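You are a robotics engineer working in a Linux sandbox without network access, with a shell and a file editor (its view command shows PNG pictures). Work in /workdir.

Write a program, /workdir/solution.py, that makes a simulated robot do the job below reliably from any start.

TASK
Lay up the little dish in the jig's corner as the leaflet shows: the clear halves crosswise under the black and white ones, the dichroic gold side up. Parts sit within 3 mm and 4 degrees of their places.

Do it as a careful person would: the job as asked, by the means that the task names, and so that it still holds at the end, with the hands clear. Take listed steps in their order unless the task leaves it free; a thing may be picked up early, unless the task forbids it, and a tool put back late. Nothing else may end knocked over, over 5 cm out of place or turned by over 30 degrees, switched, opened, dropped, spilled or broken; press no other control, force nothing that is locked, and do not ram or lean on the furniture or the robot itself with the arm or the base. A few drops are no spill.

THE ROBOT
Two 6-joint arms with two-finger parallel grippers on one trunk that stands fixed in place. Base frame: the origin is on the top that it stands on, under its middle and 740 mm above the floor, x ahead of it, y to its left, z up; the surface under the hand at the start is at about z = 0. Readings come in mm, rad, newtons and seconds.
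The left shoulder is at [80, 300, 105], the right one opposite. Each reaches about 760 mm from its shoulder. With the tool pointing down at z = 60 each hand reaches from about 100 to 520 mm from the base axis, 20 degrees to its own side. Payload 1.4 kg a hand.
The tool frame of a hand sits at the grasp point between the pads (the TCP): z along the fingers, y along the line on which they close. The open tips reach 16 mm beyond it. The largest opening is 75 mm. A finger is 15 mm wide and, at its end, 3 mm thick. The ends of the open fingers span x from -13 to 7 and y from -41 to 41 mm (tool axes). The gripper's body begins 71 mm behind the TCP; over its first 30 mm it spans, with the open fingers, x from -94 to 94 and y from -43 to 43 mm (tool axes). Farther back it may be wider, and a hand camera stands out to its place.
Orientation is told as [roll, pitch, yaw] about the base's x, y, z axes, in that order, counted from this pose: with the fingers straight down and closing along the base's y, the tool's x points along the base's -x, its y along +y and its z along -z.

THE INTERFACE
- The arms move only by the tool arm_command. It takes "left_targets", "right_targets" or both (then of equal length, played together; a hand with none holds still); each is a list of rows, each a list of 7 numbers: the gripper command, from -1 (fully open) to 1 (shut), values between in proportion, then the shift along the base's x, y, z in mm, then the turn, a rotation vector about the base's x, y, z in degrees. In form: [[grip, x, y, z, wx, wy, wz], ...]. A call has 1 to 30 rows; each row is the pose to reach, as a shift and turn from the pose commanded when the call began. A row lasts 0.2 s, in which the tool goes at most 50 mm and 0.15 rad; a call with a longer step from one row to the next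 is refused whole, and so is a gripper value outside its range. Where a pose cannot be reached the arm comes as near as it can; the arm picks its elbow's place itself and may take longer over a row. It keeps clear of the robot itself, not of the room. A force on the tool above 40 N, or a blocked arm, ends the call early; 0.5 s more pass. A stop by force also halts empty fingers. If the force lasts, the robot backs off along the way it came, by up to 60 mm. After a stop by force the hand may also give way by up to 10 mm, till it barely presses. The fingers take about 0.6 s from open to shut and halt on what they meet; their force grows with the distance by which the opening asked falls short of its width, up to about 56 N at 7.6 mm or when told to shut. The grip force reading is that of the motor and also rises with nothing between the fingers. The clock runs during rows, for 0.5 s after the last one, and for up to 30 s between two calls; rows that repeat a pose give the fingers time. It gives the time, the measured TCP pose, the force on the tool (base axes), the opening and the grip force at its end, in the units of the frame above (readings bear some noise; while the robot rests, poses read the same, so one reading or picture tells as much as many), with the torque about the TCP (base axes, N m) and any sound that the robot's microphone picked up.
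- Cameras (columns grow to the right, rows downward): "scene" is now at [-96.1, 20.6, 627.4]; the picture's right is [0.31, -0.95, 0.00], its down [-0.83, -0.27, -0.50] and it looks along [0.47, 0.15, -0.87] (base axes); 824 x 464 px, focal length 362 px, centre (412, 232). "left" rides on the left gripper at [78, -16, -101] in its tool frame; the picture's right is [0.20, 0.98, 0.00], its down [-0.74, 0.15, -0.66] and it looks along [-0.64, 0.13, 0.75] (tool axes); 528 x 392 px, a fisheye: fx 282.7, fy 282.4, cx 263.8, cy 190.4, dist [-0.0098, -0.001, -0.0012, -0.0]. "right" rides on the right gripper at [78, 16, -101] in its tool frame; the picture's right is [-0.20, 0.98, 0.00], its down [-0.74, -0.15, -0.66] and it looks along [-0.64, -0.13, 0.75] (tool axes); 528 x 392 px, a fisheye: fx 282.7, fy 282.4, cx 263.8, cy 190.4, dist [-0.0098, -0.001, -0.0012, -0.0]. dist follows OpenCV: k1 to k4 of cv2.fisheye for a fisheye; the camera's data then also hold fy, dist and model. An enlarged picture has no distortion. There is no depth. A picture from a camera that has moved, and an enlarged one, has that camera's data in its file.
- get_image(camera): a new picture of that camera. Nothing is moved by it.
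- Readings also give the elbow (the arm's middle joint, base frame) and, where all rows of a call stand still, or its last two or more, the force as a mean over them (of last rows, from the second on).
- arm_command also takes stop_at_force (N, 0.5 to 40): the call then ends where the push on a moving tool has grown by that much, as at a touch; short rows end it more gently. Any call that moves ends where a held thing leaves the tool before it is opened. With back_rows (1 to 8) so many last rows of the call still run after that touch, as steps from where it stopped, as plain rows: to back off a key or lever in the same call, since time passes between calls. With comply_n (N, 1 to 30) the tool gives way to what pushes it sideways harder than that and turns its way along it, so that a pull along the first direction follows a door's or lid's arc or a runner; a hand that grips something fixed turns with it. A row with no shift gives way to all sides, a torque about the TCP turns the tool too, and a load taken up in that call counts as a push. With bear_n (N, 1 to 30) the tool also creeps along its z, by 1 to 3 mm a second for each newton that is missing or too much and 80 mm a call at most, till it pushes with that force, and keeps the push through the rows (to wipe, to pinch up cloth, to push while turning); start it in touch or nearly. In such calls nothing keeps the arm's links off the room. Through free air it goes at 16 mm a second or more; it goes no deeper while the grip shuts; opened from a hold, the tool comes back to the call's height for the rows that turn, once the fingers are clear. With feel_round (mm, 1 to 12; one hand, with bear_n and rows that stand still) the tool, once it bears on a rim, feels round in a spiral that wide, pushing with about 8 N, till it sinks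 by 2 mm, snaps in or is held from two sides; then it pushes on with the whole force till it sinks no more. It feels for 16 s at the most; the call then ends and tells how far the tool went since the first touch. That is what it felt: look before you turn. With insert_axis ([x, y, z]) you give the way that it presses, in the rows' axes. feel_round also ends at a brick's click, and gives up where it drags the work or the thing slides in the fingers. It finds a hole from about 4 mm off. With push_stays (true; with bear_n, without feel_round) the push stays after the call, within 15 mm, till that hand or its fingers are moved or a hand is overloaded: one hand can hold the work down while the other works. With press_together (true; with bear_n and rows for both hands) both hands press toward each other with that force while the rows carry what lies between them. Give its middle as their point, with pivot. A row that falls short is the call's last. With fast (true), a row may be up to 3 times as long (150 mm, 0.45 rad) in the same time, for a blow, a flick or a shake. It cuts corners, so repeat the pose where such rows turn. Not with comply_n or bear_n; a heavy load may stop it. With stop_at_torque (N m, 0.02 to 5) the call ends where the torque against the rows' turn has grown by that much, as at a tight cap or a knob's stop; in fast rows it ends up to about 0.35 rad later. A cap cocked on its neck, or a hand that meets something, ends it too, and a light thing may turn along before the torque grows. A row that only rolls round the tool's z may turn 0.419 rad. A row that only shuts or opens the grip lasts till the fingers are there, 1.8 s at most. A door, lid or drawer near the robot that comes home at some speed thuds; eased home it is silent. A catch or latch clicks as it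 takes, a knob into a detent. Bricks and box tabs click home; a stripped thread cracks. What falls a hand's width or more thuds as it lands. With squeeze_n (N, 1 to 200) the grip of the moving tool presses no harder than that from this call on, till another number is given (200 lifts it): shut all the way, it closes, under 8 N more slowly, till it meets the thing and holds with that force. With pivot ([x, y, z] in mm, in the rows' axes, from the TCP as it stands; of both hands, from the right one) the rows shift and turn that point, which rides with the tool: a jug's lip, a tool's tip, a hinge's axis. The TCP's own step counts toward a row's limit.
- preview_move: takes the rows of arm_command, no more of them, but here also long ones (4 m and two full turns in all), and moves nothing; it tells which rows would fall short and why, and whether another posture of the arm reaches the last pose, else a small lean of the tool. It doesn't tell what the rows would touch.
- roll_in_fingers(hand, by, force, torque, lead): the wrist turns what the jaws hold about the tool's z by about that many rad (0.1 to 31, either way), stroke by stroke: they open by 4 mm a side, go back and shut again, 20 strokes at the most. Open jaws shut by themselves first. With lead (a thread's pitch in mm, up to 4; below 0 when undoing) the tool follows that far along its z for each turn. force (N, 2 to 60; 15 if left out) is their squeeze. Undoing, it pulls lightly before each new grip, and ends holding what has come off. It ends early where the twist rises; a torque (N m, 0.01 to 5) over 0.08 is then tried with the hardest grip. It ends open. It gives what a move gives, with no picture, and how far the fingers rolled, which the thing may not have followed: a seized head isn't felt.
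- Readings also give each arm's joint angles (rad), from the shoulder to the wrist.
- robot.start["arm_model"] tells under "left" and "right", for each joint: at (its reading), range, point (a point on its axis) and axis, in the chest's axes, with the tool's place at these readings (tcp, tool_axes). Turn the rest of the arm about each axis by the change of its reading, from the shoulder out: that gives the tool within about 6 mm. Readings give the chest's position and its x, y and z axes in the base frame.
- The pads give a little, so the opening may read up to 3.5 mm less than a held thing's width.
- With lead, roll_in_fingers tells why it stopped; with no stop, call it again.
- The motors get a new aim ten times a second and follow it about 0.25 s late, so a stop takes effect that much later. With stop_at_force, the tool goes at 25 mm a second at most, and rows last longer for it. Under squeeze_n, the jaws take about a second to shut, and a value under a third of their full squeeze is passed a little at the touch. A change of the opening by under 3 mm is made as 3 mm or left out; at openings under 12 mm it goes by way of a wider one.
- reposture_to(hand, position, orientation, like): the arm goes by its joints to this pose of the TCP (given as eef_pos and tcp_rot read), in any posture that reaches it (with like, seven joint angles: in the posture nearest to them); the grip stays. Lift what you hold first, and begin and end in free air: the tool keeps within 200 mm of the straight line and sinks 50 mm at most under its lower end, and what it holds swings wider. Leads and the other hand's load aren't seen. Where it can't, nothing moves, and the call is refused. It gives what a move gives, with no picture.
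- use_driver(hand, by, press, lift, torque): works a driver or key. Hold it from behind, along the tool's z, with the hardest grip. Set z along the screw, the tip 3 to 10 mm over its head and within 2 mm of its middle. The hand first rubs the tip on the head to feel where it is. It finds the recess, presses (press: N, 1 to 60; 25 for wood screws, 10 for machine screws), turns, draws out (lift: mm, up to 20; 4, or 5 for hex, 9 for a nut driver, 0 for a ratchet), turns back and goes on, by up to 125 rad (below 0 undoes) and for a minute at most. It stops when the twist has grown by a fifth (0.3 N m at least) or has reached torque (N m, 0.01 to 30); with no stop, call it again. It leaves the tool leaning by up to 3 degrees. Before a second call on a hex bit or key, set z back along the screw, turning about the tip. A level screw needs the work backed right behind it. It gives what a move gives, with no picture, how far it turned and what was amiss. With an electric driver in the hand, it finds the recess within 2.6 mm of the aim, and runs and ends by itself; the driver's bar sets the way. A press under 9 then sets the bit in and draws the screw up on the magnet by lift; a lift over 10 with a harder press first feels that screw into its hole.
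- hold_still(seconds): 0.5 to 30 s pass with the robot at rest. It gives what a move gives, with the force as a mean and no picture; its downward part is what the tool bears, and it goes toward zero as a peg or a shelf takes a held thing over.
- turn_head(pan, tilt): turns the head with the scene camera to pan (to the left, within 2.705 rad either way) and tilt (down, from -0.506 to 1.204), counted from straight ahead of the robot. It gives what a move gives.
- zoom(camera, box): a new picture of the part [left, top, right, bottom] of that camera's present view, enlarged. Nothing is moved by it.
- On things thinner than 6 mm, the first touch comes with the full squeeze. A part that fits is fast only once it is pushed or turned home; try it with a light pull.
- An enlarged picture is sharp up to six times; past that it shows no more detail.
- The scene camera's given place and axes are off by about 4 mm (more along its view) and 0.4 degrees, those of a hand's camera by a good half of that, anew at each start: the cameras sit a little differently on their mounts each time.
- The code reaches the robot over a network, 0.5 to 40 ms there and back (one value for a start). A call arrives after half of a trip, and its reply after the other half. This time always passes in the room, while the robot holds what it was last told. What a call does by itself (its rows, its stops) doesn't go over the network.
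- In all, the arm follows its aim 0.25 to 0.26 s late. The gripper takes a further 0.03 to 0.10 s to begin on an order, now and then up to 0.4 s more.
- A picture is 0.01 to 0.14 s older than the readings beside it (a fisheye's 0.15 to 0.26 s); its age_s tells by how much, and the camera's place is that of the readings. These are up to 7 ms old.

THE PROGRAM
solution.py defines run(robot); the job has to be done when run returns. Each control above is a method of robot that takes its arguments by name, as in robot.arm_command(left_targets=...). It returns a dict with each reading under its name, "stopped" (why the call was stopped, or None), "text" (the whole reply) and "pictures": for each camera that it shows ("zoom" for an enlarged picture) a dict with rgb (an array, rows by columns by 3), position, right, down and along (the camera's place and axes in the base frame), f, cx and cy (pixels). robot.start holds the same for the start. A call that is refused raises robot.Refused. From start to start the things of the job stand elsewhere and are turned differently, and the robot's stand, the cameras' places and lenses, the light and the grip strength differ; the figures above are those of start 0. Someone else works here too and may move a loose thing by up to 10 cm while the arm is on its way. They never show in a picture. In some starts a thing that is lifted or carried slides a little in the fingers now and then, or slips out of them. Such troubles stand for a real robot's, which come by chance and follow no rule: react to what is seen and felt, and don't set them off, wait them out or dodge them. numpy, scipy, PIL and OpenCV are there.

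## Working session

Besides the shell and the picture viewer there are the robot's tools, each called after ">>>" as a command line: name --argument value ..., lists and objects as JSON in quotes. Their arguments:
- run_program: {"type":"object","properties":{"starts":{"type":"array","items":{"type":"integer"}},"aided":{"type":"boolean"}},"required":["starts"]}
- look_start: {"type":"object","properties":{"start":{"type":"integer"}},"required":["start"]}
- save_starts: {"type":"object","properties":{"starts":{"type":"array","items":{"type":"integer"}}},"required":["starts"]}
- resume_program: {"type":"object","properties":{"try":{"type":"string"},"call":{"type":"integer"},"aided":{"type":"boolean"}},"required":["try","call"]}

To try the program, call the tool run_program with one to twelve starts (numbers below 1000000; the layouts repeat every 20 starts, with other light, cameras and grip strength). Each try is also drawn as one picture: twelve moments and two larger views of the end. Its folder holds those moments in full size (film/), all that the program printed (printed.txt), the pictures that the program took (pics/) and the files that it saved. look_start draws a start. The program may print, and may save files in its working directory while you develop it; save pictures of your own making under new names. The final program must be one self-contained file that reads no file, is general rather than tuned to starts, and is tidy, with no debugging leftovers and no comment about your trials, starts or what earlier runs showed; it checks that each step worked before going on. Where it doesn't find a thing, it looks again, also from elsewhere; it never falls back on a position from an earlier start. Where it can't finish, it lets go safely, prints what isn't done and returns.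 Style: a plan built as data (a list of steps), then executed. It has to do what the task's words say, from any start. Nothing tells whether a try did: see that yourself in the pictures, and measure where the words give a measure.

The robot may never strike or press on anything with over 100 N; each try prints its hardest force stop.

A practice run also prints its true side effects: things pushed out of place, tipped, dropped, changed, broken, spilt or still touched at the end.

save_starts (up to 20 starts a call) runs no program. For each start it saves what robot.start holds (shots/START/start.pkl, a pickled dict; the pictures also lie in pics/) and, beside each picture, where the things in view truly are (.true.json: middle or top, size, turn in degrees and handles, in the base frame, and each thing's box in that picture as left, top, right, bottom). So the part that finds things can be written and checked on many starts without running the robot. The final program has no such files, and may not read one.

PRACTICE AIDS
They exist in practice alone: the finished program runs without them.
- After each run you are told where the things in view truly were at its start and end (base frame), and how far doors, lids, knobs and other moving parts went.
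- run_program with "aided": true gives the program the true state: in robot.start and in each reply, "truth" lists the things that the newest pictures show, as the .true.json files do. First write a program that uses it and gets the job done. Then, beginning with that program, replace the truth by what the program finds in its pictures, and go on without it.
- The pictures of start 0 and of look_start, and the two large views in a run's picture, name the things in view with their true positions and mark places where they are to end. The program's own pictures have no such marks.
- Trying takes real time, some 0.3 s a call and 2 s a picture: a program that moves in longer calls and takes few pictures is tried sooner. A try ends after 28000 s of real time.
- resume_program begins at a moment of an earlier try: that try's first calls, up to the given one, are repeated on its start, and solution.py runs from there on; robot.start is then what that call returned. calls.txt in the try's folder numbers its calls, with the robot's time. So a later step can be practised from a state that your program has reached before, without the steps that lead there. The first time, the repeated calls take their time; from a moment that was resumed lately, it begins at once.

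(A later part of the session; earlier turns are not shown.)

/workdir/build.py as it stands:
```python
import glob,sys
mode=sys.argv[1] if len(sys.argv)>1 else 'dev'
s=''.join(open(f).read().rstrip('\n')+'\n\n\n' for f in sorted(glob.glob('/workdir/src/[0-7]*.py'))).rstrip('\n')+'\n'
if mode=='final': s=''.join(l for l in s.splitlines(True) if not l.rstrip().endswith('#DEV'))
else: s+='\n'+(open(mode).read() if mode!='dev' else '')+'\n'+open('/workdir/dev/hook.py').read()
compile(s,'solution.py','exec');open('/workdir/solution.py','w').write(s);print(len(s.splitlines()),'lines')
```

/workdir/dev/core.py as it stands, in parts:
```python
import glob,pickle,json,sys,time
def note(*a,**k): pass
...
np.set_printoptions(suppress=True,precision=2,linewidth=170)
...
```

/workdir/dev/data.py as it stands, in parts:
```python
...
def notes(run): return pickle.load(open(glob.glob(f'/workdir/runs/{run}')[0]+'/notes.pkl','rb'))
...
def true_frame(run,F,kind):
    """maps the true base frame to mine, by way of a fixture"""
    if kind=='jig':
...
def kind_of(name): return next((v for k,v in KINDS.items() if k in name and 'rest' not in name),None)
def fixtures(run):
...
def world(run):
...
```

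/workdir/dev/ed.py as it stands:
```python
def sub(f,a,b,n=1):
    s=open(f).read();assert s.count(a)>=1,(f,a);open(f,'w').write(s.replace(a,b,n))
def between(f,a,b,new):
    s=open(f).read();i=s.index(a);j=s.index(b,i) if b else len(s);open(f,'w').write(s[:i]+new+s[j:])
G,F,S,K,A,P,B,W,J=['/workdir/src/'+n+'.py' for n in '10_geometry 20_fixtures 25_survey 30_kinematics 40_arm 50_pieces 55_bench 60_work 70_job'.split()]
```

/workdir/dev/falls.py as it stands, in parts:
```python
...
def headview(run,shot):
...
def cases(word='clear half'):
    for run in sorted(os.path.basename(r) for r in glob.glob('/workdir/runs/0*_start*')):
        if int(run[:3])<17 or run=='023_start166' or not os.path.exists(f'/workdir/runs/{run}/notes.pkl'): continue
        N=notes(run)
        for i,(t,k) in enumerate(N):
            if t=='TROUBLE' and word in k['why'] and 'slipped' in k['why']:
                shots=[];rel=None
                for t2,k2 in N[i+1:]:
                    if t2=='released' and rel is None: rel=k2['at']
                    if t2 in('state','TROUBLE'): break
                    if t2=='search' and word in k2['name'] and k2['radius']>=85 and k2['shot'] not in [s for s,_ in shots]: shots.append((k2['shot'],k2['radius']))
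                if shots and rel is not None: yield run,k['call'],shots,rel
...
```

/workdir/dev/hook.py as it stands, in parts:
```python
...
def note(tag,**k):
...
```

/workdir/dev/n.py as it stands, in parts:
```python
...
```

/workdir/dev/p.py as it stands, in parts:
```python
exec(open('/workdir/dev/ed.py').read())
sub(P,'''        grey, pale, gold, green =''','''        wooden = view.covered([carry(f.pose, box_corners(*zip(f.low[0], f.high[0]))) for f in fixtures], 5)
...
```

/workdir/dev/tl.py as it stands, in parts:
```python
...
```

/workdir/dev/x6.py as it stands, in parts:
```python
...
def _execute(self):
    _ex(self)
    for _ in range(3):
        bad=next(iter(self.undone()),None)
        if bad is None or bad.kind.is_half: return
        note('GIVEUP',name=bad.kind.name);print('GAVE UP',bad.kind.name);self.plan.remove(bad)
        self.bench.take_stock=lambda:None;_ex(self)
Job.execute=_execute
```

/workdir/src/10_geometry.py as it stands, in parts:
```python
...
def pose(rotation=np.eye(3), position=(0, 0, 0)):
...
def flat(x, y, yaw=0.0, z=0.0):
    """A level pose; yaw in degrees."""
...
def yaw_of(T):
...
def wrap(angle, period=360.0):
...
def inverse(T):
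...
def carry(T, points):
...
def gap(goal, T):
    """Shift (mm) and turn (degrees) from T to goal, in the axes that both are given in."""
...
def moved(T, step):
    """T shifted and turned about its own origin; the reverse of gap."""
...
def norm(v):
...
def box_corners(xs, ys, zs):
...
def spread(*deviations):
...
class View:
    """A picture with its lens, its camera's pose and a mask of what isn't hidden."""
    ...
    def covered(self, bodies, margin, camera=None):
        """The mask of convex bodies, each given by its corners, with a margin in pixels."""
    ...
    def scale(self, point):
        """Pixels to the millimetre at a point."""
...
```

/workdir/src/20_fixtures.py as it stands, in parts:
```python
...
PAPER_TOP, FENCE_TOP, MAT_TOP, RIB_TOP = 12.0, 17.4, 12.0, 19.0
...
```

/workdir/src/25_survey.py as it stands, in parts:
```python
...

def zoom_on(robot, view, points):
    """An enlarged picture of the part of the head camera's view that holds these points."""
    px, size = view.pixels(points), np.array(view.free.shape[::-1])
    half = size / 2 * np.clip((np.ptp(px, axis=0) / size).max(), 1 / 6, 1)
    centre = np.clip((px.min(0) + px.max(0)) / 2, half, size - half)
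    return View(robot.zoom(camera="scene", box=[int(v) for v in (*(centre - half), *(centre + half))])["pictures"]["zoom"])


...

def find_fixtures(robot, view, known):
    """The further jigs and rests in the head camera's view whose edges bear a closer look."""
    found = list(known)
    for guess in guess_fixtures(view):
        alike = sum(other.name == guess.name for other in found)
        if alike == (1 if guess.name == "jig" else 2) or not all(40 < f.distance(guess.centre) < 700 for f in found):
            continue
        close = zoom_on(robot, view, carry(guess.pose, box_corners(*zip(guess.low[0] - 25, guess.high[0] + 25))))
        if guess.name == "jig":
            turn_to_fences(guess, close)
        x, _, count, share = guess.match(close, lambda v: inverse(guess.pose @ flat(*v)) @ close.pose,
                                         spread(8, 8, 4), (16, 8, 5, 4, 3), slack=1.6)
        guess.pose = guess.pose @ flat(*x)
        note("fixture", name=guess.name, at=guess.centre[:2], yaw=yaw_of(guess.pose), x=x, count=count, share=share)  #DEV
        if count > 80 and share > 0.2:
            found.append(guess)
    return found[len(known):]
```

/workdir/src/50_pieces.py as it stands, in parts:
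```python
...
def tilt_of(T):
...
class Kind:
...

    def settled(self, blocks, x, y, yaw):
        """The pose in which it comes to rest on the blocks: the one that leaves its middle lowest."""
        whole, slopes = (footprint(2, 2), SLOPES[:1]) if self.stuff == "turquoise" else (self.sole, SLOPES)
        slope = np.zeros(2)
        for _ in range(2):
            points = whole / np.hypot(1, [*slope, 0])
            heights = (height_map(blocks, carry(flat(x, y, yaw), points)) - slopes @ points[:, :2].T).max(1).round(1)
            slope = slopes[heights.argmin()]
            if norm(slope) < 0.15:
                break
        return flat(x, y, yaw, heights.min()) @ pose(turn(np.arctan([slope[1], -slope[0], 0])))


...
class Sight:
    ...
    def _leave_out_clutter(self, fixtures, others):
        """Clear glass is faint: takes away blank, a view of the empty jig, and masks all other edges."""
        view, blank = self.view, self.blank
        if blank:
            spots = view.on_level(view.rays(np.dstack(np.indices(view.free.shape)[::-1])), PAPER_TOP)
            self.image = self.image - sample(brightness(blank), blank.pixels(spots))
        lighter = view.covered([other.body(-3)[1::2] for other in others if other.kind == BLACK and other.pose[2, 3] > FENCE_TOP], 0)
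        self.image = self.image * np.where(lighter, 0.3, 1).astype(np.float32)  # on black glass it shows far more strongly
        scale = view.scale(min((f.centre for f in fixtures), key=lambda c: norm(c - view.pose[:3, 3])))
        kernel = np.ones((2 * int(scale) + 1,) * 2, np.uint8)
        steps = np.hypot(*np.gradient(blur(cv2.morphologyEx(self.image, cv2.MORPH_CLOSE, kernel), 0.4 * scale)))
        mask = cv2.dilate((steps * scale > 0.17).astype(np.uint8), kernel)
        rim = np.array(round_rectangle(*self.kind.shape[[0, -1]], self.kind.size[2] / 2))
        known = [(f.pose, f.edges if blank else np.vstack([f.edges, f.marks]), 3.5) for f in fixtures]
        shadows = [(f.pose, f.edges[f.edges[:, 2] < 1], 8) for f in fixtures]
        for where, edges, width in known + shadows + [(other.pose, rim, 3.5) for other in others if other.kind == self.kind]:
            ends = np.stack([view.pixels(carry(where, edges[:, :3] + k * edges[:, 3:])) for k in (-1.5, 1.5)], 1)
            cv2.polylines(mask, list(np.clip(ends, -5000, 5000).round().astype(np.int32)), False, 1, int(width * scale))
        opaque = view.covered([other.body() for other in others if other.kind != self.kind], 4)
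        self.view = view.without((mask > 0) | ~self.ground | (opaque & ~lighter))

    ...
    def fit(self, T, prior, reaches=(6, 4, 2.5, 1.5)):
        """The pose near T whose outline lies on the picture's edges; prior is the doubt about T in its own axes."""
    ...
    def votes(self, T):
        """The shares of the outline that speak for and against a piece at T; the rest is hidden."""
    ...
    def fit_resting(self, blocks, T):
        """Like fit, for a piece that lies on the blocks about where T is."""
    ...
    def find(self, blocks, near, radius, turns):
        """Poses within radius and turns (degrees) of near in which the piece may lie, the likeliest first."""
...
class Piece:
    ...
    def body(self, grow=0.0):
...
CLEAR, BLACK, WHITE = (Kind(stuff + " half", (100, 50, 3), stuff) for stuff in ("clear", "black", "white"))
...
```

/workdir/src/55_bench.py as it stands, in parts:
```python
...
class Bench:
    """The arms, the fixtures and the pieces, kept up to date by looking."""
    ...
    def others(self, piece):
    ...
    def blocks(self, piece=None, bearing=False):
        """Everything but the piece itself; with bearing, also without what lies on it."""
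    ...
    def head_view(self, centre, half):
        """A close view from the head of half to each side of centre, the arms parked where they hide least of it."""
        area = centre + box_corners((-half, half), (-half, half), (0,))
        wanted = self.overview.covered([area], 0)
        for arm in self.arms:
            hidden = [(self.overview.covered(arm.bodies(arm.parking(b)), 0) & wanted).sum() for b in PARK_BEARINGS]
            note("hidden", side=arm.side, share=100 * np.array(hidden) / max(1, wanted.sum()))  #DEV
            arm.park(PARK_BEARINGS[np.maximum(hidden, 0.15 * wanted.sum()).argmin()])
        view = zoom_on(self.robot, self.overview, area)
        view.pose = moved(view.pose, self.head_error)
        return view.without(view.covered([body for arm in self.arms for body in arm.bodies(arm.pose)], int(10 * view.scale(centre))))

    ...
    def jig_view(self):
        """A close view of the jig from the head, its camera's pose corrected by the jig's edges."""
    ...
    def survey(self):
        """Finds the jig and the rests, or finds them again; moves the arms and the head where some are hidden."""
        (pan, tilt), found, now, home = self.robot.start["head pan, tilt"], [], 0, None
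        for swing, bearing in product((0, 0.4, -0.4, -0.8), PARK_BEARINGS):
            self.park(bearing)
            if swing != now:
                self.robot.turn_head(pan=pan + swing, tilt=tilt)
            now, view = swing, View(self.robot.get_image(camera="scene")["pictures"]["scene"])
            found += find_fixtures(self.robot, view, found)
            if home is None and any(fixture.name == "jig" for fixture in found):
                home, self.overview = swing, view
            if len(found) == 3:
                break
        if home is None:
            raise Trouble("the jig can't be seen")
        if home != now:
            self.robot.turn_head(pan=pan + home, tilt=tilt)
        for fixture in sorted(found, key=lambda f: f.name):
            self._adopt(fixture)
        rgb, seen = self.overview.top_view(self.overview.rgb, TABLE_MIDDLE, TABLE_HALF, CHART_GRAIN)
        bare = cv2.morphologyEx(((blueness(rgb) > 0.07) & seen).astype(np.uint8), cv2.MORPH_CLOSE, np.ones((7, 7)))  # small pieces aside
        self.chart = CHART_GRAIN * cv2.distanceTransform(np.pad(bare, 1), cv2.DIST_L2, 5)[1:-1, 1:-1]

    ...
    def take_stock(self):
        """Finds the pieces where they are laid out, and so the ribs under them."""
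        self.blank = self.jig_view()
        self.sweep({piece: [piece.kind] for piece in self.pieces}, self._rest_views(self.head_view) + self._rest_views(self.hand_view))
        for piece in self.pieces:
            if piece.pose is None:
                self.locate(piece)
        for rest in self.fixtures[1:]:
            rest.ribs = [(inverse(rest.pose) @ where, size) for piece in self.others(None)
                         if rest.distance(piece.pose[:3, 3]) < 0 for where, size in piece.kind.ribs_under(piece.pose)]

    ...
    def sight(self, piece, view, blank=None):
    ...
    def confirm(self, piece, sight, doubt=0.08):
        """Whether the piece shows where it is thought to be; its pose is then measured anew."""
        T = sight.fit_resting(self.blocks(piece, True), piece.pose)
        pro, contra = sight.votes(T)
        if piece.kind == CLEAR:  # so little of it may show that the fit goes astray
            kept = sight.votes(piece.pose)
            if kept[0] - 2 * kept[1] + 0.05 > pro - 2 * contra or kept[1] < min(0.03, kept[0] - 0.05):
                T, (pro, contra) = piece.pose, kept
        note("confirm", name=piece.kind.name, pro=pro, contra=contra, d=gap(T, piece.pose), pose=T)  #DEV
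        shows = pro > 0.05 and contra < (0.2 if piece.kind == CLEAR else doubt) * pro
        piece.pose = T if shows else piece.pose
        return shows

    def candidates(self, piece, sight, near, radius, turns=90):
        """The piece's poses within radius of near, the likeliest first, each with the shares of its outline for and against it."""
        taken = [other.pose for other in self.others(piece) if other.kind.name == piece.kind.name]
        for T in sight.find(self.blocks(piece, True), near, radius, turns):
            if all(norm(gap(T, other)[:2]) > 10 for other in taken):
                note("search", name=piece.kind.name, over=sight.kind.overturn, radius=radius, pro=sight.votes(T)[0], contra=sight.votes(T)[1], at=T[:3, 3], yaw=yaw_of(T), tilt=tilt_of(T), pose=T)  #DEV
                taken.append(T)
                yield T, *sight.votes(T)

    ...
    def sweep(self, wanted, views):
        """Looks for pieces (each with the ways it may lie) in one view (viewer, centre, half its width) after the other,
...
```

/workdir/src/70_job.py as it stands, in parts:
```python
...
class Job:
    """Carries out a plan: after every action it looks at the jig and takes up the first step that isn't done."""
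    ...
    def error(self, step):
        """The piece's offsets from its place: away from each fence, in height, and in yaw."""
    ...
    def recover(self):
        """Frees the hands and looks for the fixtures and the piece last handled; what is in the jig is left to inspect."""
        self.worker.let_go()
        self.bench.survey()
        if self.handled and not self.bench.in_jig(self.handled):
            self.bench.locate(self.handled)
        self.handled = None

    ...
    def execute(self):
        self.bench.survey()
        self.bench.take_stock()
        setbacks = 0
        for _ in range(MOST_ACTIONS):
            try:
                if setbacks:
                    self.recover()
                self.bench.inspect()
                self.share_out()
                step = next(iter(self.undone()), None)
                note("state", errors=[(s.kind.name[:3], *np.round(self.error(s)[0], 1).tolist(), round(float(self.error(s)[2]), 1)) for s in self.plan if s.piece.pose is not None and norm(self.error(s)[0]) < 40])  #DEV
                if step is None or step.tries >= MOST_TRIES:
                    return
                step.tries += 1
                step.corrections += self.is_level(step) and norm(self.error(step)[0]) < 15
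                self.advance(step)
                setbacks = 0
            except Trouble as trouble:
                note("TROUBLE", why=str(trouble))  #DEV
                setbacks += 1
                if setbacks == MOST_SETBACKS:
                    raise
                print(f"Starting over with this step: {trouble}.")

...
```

```bash
cd /workdir && python3 dev/n.py 024_start208 380 425 confirm search gripped steer TROUBLE | cut -c1-170 | head -30; python3 dev/tl.py 024_start208 380 425 square;  python3 dev/n.py 024_start208 70 96 confirm search TROUBLE | cut -c1-170 | head; python3 dev/n.py 024_start211 0 600 TROUBLE grasp steer| grep -B6 -A1 "under the" | cut -c1-170
```

```text
382/127 confirm slim bar pro=1.00 contra=0.00 d=[-0.1 -0. 0.1 0. -0. 0. ]
382/127 confirm broad bar pro=1.00 contra=0.00 d=[-0. -0. -0. -0. 0. -0.]
382/127 confirm oblong pro=1.00 contra=0.00 d=[ 0.2 0.9 -0. -0. -0. -0.4]
382/127 confirm black half pro=1.00 contra=0.00 d=[-0.1 0. 0. 0. 0. -0.5]
382/127 confirm white half pro=0.98 contra=0.02 d=[-0. 0. -0. -0. 0. -0.]
385/128 confirm square pro=1.00 contra=0.00 d=[-0.4 -4.6 -0. -0. -0. 1.3]
388/129 confirm square pro=0.78 contra=0.22 d=[-0.3 1.5 -0.6 36.5 10.3 1.2]
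388/129 steer k=1.00 off=[ 0. 3.2 1.6 0.3 -0. 0. ] strain=1.15
390/130 confirm square pro=0.67 contra=0.33 d=[-0.2 1.4 -0.8 36.5 10.2 1.2]
390/130 steer k=1.10 off=[ 0.6 -0.1 -0.6 -0.2 0.3 0.4] strain=0.78
394/131 steer k=1.00 off=[ 0.2 -1.1 -0.7 -0.1 0.3 -0. ] strain=-0.66
396/131 gripped square opening=0.00 off=[ 1.2 -0.4 -0.6] tips=-1.24
400/132 confirm square pro=0.00 contra=1.00 d=[ -3.1 4.1 -0.6 31. -27.2 -0.9]
400/132 confirm square pro=0.00 contra=1.00 d=[ -3.1 4.1 -0.6 31. -27.2 -0.9]
400/132 search square over=0 radius=12 pro=0.64 contra=0.06 at=[ 335.8 -308.1 12. ] yaw=117.97 tilt=0.00
400/132 TROUBLE the square has moved
407/137 search square over=0 radius=85 pro=0.92 contra=0.08 at=[ 339.5 -308.7 12. ] yaw=6.94 tilt=0.00
407/137 search square over=180 radius=85 pro=0.47 contra=0.53 at=[ 342.2 -300.9 12. ] yaw=45.12 tilt=0.00
407/137 search square over=180 radius=85 pro=0.28 contra=0.72 at=[ 353.6 -352.7 25. ] yaw=1.10 tilt=53.66
408/138 confirm slim bar pro=1.00 contra=0.00 d=[ 0. 0. -0. -0. 0. 0.]
408/138 confirm broad bar pro=1.00 contra=0.00 d=[ 0. 0. -0. -0. 0. 0.]
408/138 confirm oblong pro=1.00 contra=0.00 d=[ 0. -0. -0. 0. -0. -0.]
408/138 confirm black half pro=1.00 contra=0.00 d=[-0.1 0.1 -0. 0. -0. 0.7]
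408/138 confirm white half pro=0.98 contra=0.02 d=[ 0. 0. 0. 0. -0. 0.]
411/139 confirm square pro=0.94 contra=0.06 d=[-2.5 1.1 3.8 28.7 -7.7 4. ]
411/139 TROUBLE the square has moved
418/144 search square over=0 radius=85 pro=0.92 contra=0.08 at=[ 339.4 -308.8 12. ] yaw=7.10 tilt=0.00
418/144 search square over=180 radius=85 pro=0.48 contra=0.52 at=[ 342.8 -301.4 12. ] yaw=-44.36 tilt=0.00
418/144 search square over=180 radius=85 pro=0.46 contra=0.54 at=[ 353.4 -351.9 24. ] yaw=23.49 tilt=53.87
419/145 confirm slim bar pro=1.00 contra=0.00 d=[-0. 0. 0. 0. 0. -0.]
380 126 [(346, -313, 21, -74, 0)] tips  
395 131 [(338, -313, 20, -64, 3)] tips  
397 131 [(335, -314, 17, -74, 33)] tips  
79/32 confirm clear half pro=0.47 contra=0.00 d=[0. 0. 0. 0. 0. 0.]
82/33 confirm clear half pro=0.56 contra=0.19 d=[0. 0. 0. 0. 0. 0.]
82/33 search clear half over=0 radius=12 pro=0.61 contra=0.10 at=[382.2 391. 19. ] yaw=0.63 tilt=0.00
82/33 TROUBLE the clear half has moved
90/38 search clear half over=0 radius=85 pro=0.70 contra=0.04 at=[396.5 387.4 19. ] yaw=0.79 tilt=0.02
90/38 search clear half over=0 radius=85 pro=0.62 contra=0.21 at=[406.7 387.5 19. ] yaw=0.74 tilt=0.03
90/38 search clear half over=0 radius=85 pro=0.57 contra=0.11 at=[366. 387. 19.] yaw=0.86 tilt=0.01
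91/39 search clear half over=0 radius=125 pro=0.73 contra=0.00 at=[396.6 387.2 19. ] yaw=0.66 tilt=0.02
91/39 search clear half over=0 radius=125 pro=0.61 contra=0.06 at=[366. 386.9 19. ] yaw=0.65 tilt=0.01
91/39 search clear half over=0 radius=125 pro=0.57 contra=0.06 at=[379.2 387.1 19. ] yaw=0.61 tilt=0.01
454/139 steer k=1.30 off=[-1.4 0.2 0.7 -0. -0.3 0. ] strain=5.39
460/140 steer k=1.00 off=[-2.4 -0.3 -0.3 0. 0.3 -0.2] strain=-1.06
463/141 steer k=1.00 off=[-2.2 0.6 6. -0.2 0. -0.2] strain=10.65
467/142 steer k=1.10 off=[ 0.1 -1. -0.1 0.1 0.4 0. ] strain=3.54
475/143 steer k=1.00 off=[ 0.6 1.2 1.2 -0.2 -0.3 0.5] strain=1.73
477/144 steer k=1.00 off=[ 0.7 3.1 7.5 0. -0.6 -0.1] strain=6.86
478/144 TROUBLE something is under the fingers
487/150 grasp pebble side=left shift=0 angle=0 gap=8.00 lean=-16 risk=1 foot=-1.60 at=[ 244.8 -183.1 19. ] to=[314.4 180.1 18. ]
```

```bash
cd /workdir && cat > /tmp/e.py <<'E'
exec(open('/workdir/dev/ed.py').read())
between(P,'''        lighter = view.covered(''','''        scale = view.scale(min((f.centre''','''        on_black = view.covered([other.body(-4)[1::2] for other in others if other.kind == BLACK and other.pose[2, 3] > FENCE_TOP], 0)
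        if on_black.any():  # there the glass shows far more strongly, and so does the grain
            self.image = self.image - 0.7 * on_black * (self.image - np.median(self.image[on_black])).astype(np.float32)
''')
sub(P,'(opaque & ~lighter)','(opaque & ~on_black)')
sub(P,'self.image = self.image - 0.7 * on_black * (self.image - np.median(self.image[on_black])).astype(np.float32)','self.image = np.where(on_black, 0.3 * self.image + 0.7 * np.median(self.image[on_black]), self.image)')
sub(P,'''    def settled(self, blocks, x, y, yaw):''','''    def shares_sides(self, T, other):
        """Whether it would show much the same long edges at both poses."""
        x, y = np.abs(inverse(other) @ T)[:2, 3]
        return norm([x, y]) < 10 or (y < 10 and x < 0.6 * self.size[0] and abs(wrap(yaw_of(T) - yaw_of(other), 180)) < 6)

    def settled(self, blocks, x, y, yaw):''')
between(B,'''        taken = [other.pose''','''                note("search"''','''        taken = [other.pose for other in self.others(piece) if other.kind.name == piece.kind.name or (piece.kind == CLEAR and other.kind.is_half)]
        for T in sight.find(self.blocks(piece, True), near, radius, turns):
            if not any(piece.kind.shares_sides(T, other) for other in taken):
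''')
sub(B,'''        T = sight.fit_resting(self.blocks(piece, True), piece.pose)
        pro, contra = sight.votes(T)
''','''        T = sight.fit_resting(self.blocks(piece, True), piece.pose)
        if tilt_of(T) > tilt_of(piece.pose) + 5:  # what bears it may not be quite where it is thought to be
            T = min(sight.fit(piece.pose, spread(5, 5, 0.1, 0.2, 0.2, 6)), T, key=lambda T: np.dot(sight.votes(T), (-1, 2)))
        pro, contra = sight.votes(T)
''')
# camera error in the survey
sub(S,'''def zoom_on(robot, view, points):
    """An enlarged picture of the part of the head camera's view that holds these points."""''','''def zoom_on(robot, view, points, error):
    """An enlarged picture of the part of the head camera's view that holds these points, the camera's pose set right by error."""''')
sub(S,'''    return View(robot.zoom(camera="scene", box=[int(v) for v in (*(centre - half), *(centre + half))])["pictures"]["zoom"])''',
'''    close = View(robot.zoom(camera="scene", box=[int(v) for v in (*(centre - half), *(centre + half))])["pictures"]["zoom"])
    close.pose = moved(close.pose, error)
    return close''')
sub(S,'def find_fixtures(robot, view, known):','def find_fixtures(robot, view, error, known):')
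sub(S,'guess.high[0] + 25))))','guess.high[0] + 25))), error)')
sub(B,'''        view = zoom_on(self.robot, self.overview, area)
        view.pose = moved(view.pose, self.head_error)
''','''        view = zoom_on(self.robot, self.overview, area, self.head_error)
''')
sub(B,'''            found += find_fixtures(self.robot, view, found)''','''            view.pose = moved(view.pose, self.head_error)
            found += find_fixtures(self.robot, view, self.head_error, found)''')
sub(B,'''        """Finds the pieces where they are laid out, and so the ribs under them."""
        self.blank = self.jig_view()
''','''        """Finds the fixtures, the pieces where they are laid out, and so the ribs under them."""
        self.survey()
        self.jig_view()  # it corrects the head camera's pose, so the rests are measured again
        del self.fixtures[1:]
        self.survey()
        self.blank = self.jig_view()
''')
sub(J,'''        self.bench.survey()
        self.bench.take_stock()''','''        self.bench.take_stock()''')
sub('/workdir/dev/x6.py','self.bench.take_stock=lambda:None;','self.bench.take_stock=self.bench.survey;')
E
python3 /tmp/e.py; export OMP_NUM_THREADS=1 OPENBLAS_NUM_THREADS=1; sed -i "s/if int(run\[:3\])<17 or run=='023_start166'/if int(run[:3])<17 or run in('023_start166','022_start140')/" dev/falls.py; time python3 dev/t55.py | cut -c1-150; grep -n "def moved" -A4 src/10_geometry.py;  grep -n "def gap" -A4 src/10_geometry.py
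```

```text
018_start104 31 shot 19 true [339.0, 164.0, 19.0] tilt 0 off 37 rank 0 good [(0.7, 0.03)] bad [(0.38, 0.31)] 3.4s
018_start104 113 shot 46 true [297.0, 245.0, 17.0] tilt 17 off 33 rank 0 good [(0.71, 0.0)] bad [(0.41, 0.3)] 3.1s
018_start114 87 shot 37 true [272.0, 121.0, 19.0] tilt 0 off 27 rank 0 good [(0.6, 0.01)] bad [(0.34, 0.13)] 2.6s
019_start114 97 shot 41 true [265.0, 103.0, 19.0] tilt 0 off 28 rank 0 good [(0.65, 0.02)] bad [(0.31, 0.22)] 2.7s
019_start138 33 shot 21 true [306.0, 226.0, 24.0] tilt 0 off 28 rank 0 good [(0.57, 0.01)] bad [(0.35, 0.15)] 3.1s
019_start29 105 shot 45 true [253.0, 304.0, 18.0] tilt 14 off 30 rank 0 good [(0.8, 0.01)] bad [(0.38, 0.25)] 2.7s
023_start160 45 shot 25 true [346.0, 284.0, 16.0] tilt 15 off 64 rank 0 good [(0.59, 0.02)] bad [(0.44, 0.27)] 2.3s
023_start163 249 shot 80 true [356.0, 243.0, 18.0] tilt 5 off 48 rank 0 good [(0.76, 0.01)] bad [(0.37, 0.31)] 2.6s
023_start167 97 shot 44 true [277.0, -108.0, 14.0] tilt 15 off 62 rank 0 good [(0.54, 0.01)] bad [(0.37, 0.21)] 3.0s
023_start174 93 shot 40 true [279.0, 185.0, 20.0] tilt 20 off 39 rank None good [] bad [(0.39, 0.3)] 3.0s
023_start177 168 shot 63 true [365.0, 150.0, 14.0] tilt 0 off 64 rank 0 good [(0.4, 0.02)] bad [(0.32, 0.0)] 2.7s
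024_start210 322 shot 186 true [375.0, 276.0, 20.0] tilt 3 off 21 rank 0 good [(0.28, 0.0)] bad [(0.26, 0.12)] 2.9s
024_start210 363 shot 196 true [373.0, 267.0, 19.0] tilt 0 off 11 rank 2 good [(0.21, 0.03)] bad [(0.33, 0.15)] 2.8s
49:def moved(T, step):
50-    """T shifted and turned about its own origin; the reverse of gap."""
51-    return pose(turn(np.radians(step[3:])) @ T[:3, :3], T[:3, 3] + step[:3])
52-
53-
44:def gap(goal, T):
45-    """Shift (mm) and turn (degrees) from T to goal, in the axes that both are given in."""
46-    return np.r_[goal[:3, 3] - T[:3, 3], np.degrees(turn_vector(goal[:3, :3] @ T[:3, :3].T))]
47-
48-
real	0m37.551s
user	0m57.352s
sys	0m1.634s
```

```bash
cd /workdir && cat > /tmp/e.py <<'E'
exec(open('/workdir/dev/ed.py').read())
between(P,'''        x, y = np.abs(inverse(other) @ T)''','''    def settled(''','''        x, y = np.abs(inverse(other) @ T)[:2, 3]
        return y < 10 and (x < 60 and abs(wrap(yaw_of(T) - yaw_of(other), 180)) < 6 if self.is_half else x < 10)

''')
sub(P,'"""Whether it would show much the same long edges at both poses."""','"""Whether it would show much the same sides at both poses."""')
E
python3 /tmp/e.py; cat > dev/t56.py <<'E'
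exec(open('/workdir/dev/falls.py').read())
run='023_start174'
b=Bench.__new__(Bench);b.fixtures=world(run);b.belied=[]
bl=[k for t,k in notes(run) if t=='search' and k['name']=='black half' and k['pro']>.8][0]['pose']
cl=[k for t,k in notes(run) if t=='confirm' and k['shot']==70][0]['pose']
me=Piece(CLEAR,flat(262,147,0,14));b.pieces=[Piece(BLACK,bl),Piece(CLEAR,cl),me]
def note(t,**k):
    if k['pro']-2*k['contra']>-.05: print(t,k['radius'],round(k['pro'],2),round(k['contra'],2),k['at'],round(k['yaw']),round(k['tilt']))
last=np.array([262,147,14.]);spots=sorted(box_corners((190,360,500),range(-595,596,170),(14,)),key=lambda p:norm(p-last))
views=[(lambda c,h,s=s:headview(run,s),c,h) for s,c,h in zip(range(40,46),[last,*spots[:4],last],[90,130,130,130,130,110])]
b.sweep({me:[CLEAR]},views);print(me.pose[:3,3],yaw_of(me.pose))
E
python3 dev/t56.py; cat > dev/x7.py <<'E'
# practice only: takes stock and stops
def _execute(self):
    self.bench.take_stock()
    note('stock',pieces=[(p.kind,p.pose) for p in self.bench.pieces],fixtures=[f.pose for f in self.bench.fixtures])
Job.execute=_execute
Job.undone=lambda self:[]
Job.finish=lambda self:None
E
cat > dev/t57.py <<'E'
"""stock-take against the truth"""
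exec(open('/workdir/dev/data.py').read())
for d in sorted(glob.glob(f'/workdir/runs/{sys.argv[1]}_*/notes.pkl')):
    run=d.split('/')[-2];N=notes(run);k=[k for t,k in N if t=='stock']
    if not k: print(run,'NO STOCK');continue
    k=k[0];things=[x for t,kk in N if t=='truth' for x in kk['things']];out=[]
    G=true_frame(run,k['fixtures'][0],'jig');rests=[x for x in things if 'rest' in x['name']]
    def rel(T):
        f=min(k['fixtures'][1:],key=lambda f:norm(f[:2,3]-T[:2,3]));x=min(rests,key=lambda x:norm(x['centre'][:2]-f[:2,3]))
        R=flat(*x['centre'][:2],yaw_of(f)+wrap(x['yaw']+90-yaw_of(f),90));return R@inverse(f)@T
    for kd,T in k['pieces']:
        if T is None: out.append('NONE');continue
        U=rel(T);x=min([x for x in things if kind_of(x['name']) and kind_of(x['name']).name==kd.name],key=lambda x:norm(x['centre'][:2]-U[:2,3]))
        out.append(f"{norm(x['centre'][:2]-U[:2,3]):.0f}"+('' if abs(T[2,3]-19)<.5 else f'(z{T[2,3]:.0f})'))
    fe=[min(norm(carry(G,x['centre'])[:2]-f[:2,3]) for x in rests) for f in k['fixtures'][1:]]
    print(run,k['call'],'calls; rests off',np.round(fe),'pieces off',*out,'apart',round(norm(gap(k['pieces'][0][1],k['pieces'][1][1])[:2])) if 'NONE' not in out else '')
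E
python3 build.py dev/x7.py
```

```text
search 125 0.5 0.13 [277.63 193.04  16.66] -70 18
search 125 0.5 0.13 [277.7  192.7   16.98] -71 18
search 105 0.65 0.01 [277.74 191.62  16.89] -68 21
search 10 0.63 0.02 [277.79 191.69  16.8 ] -68 22
[277.79 191.69  16.8 ] -67.53468753349495
1915 lines
```

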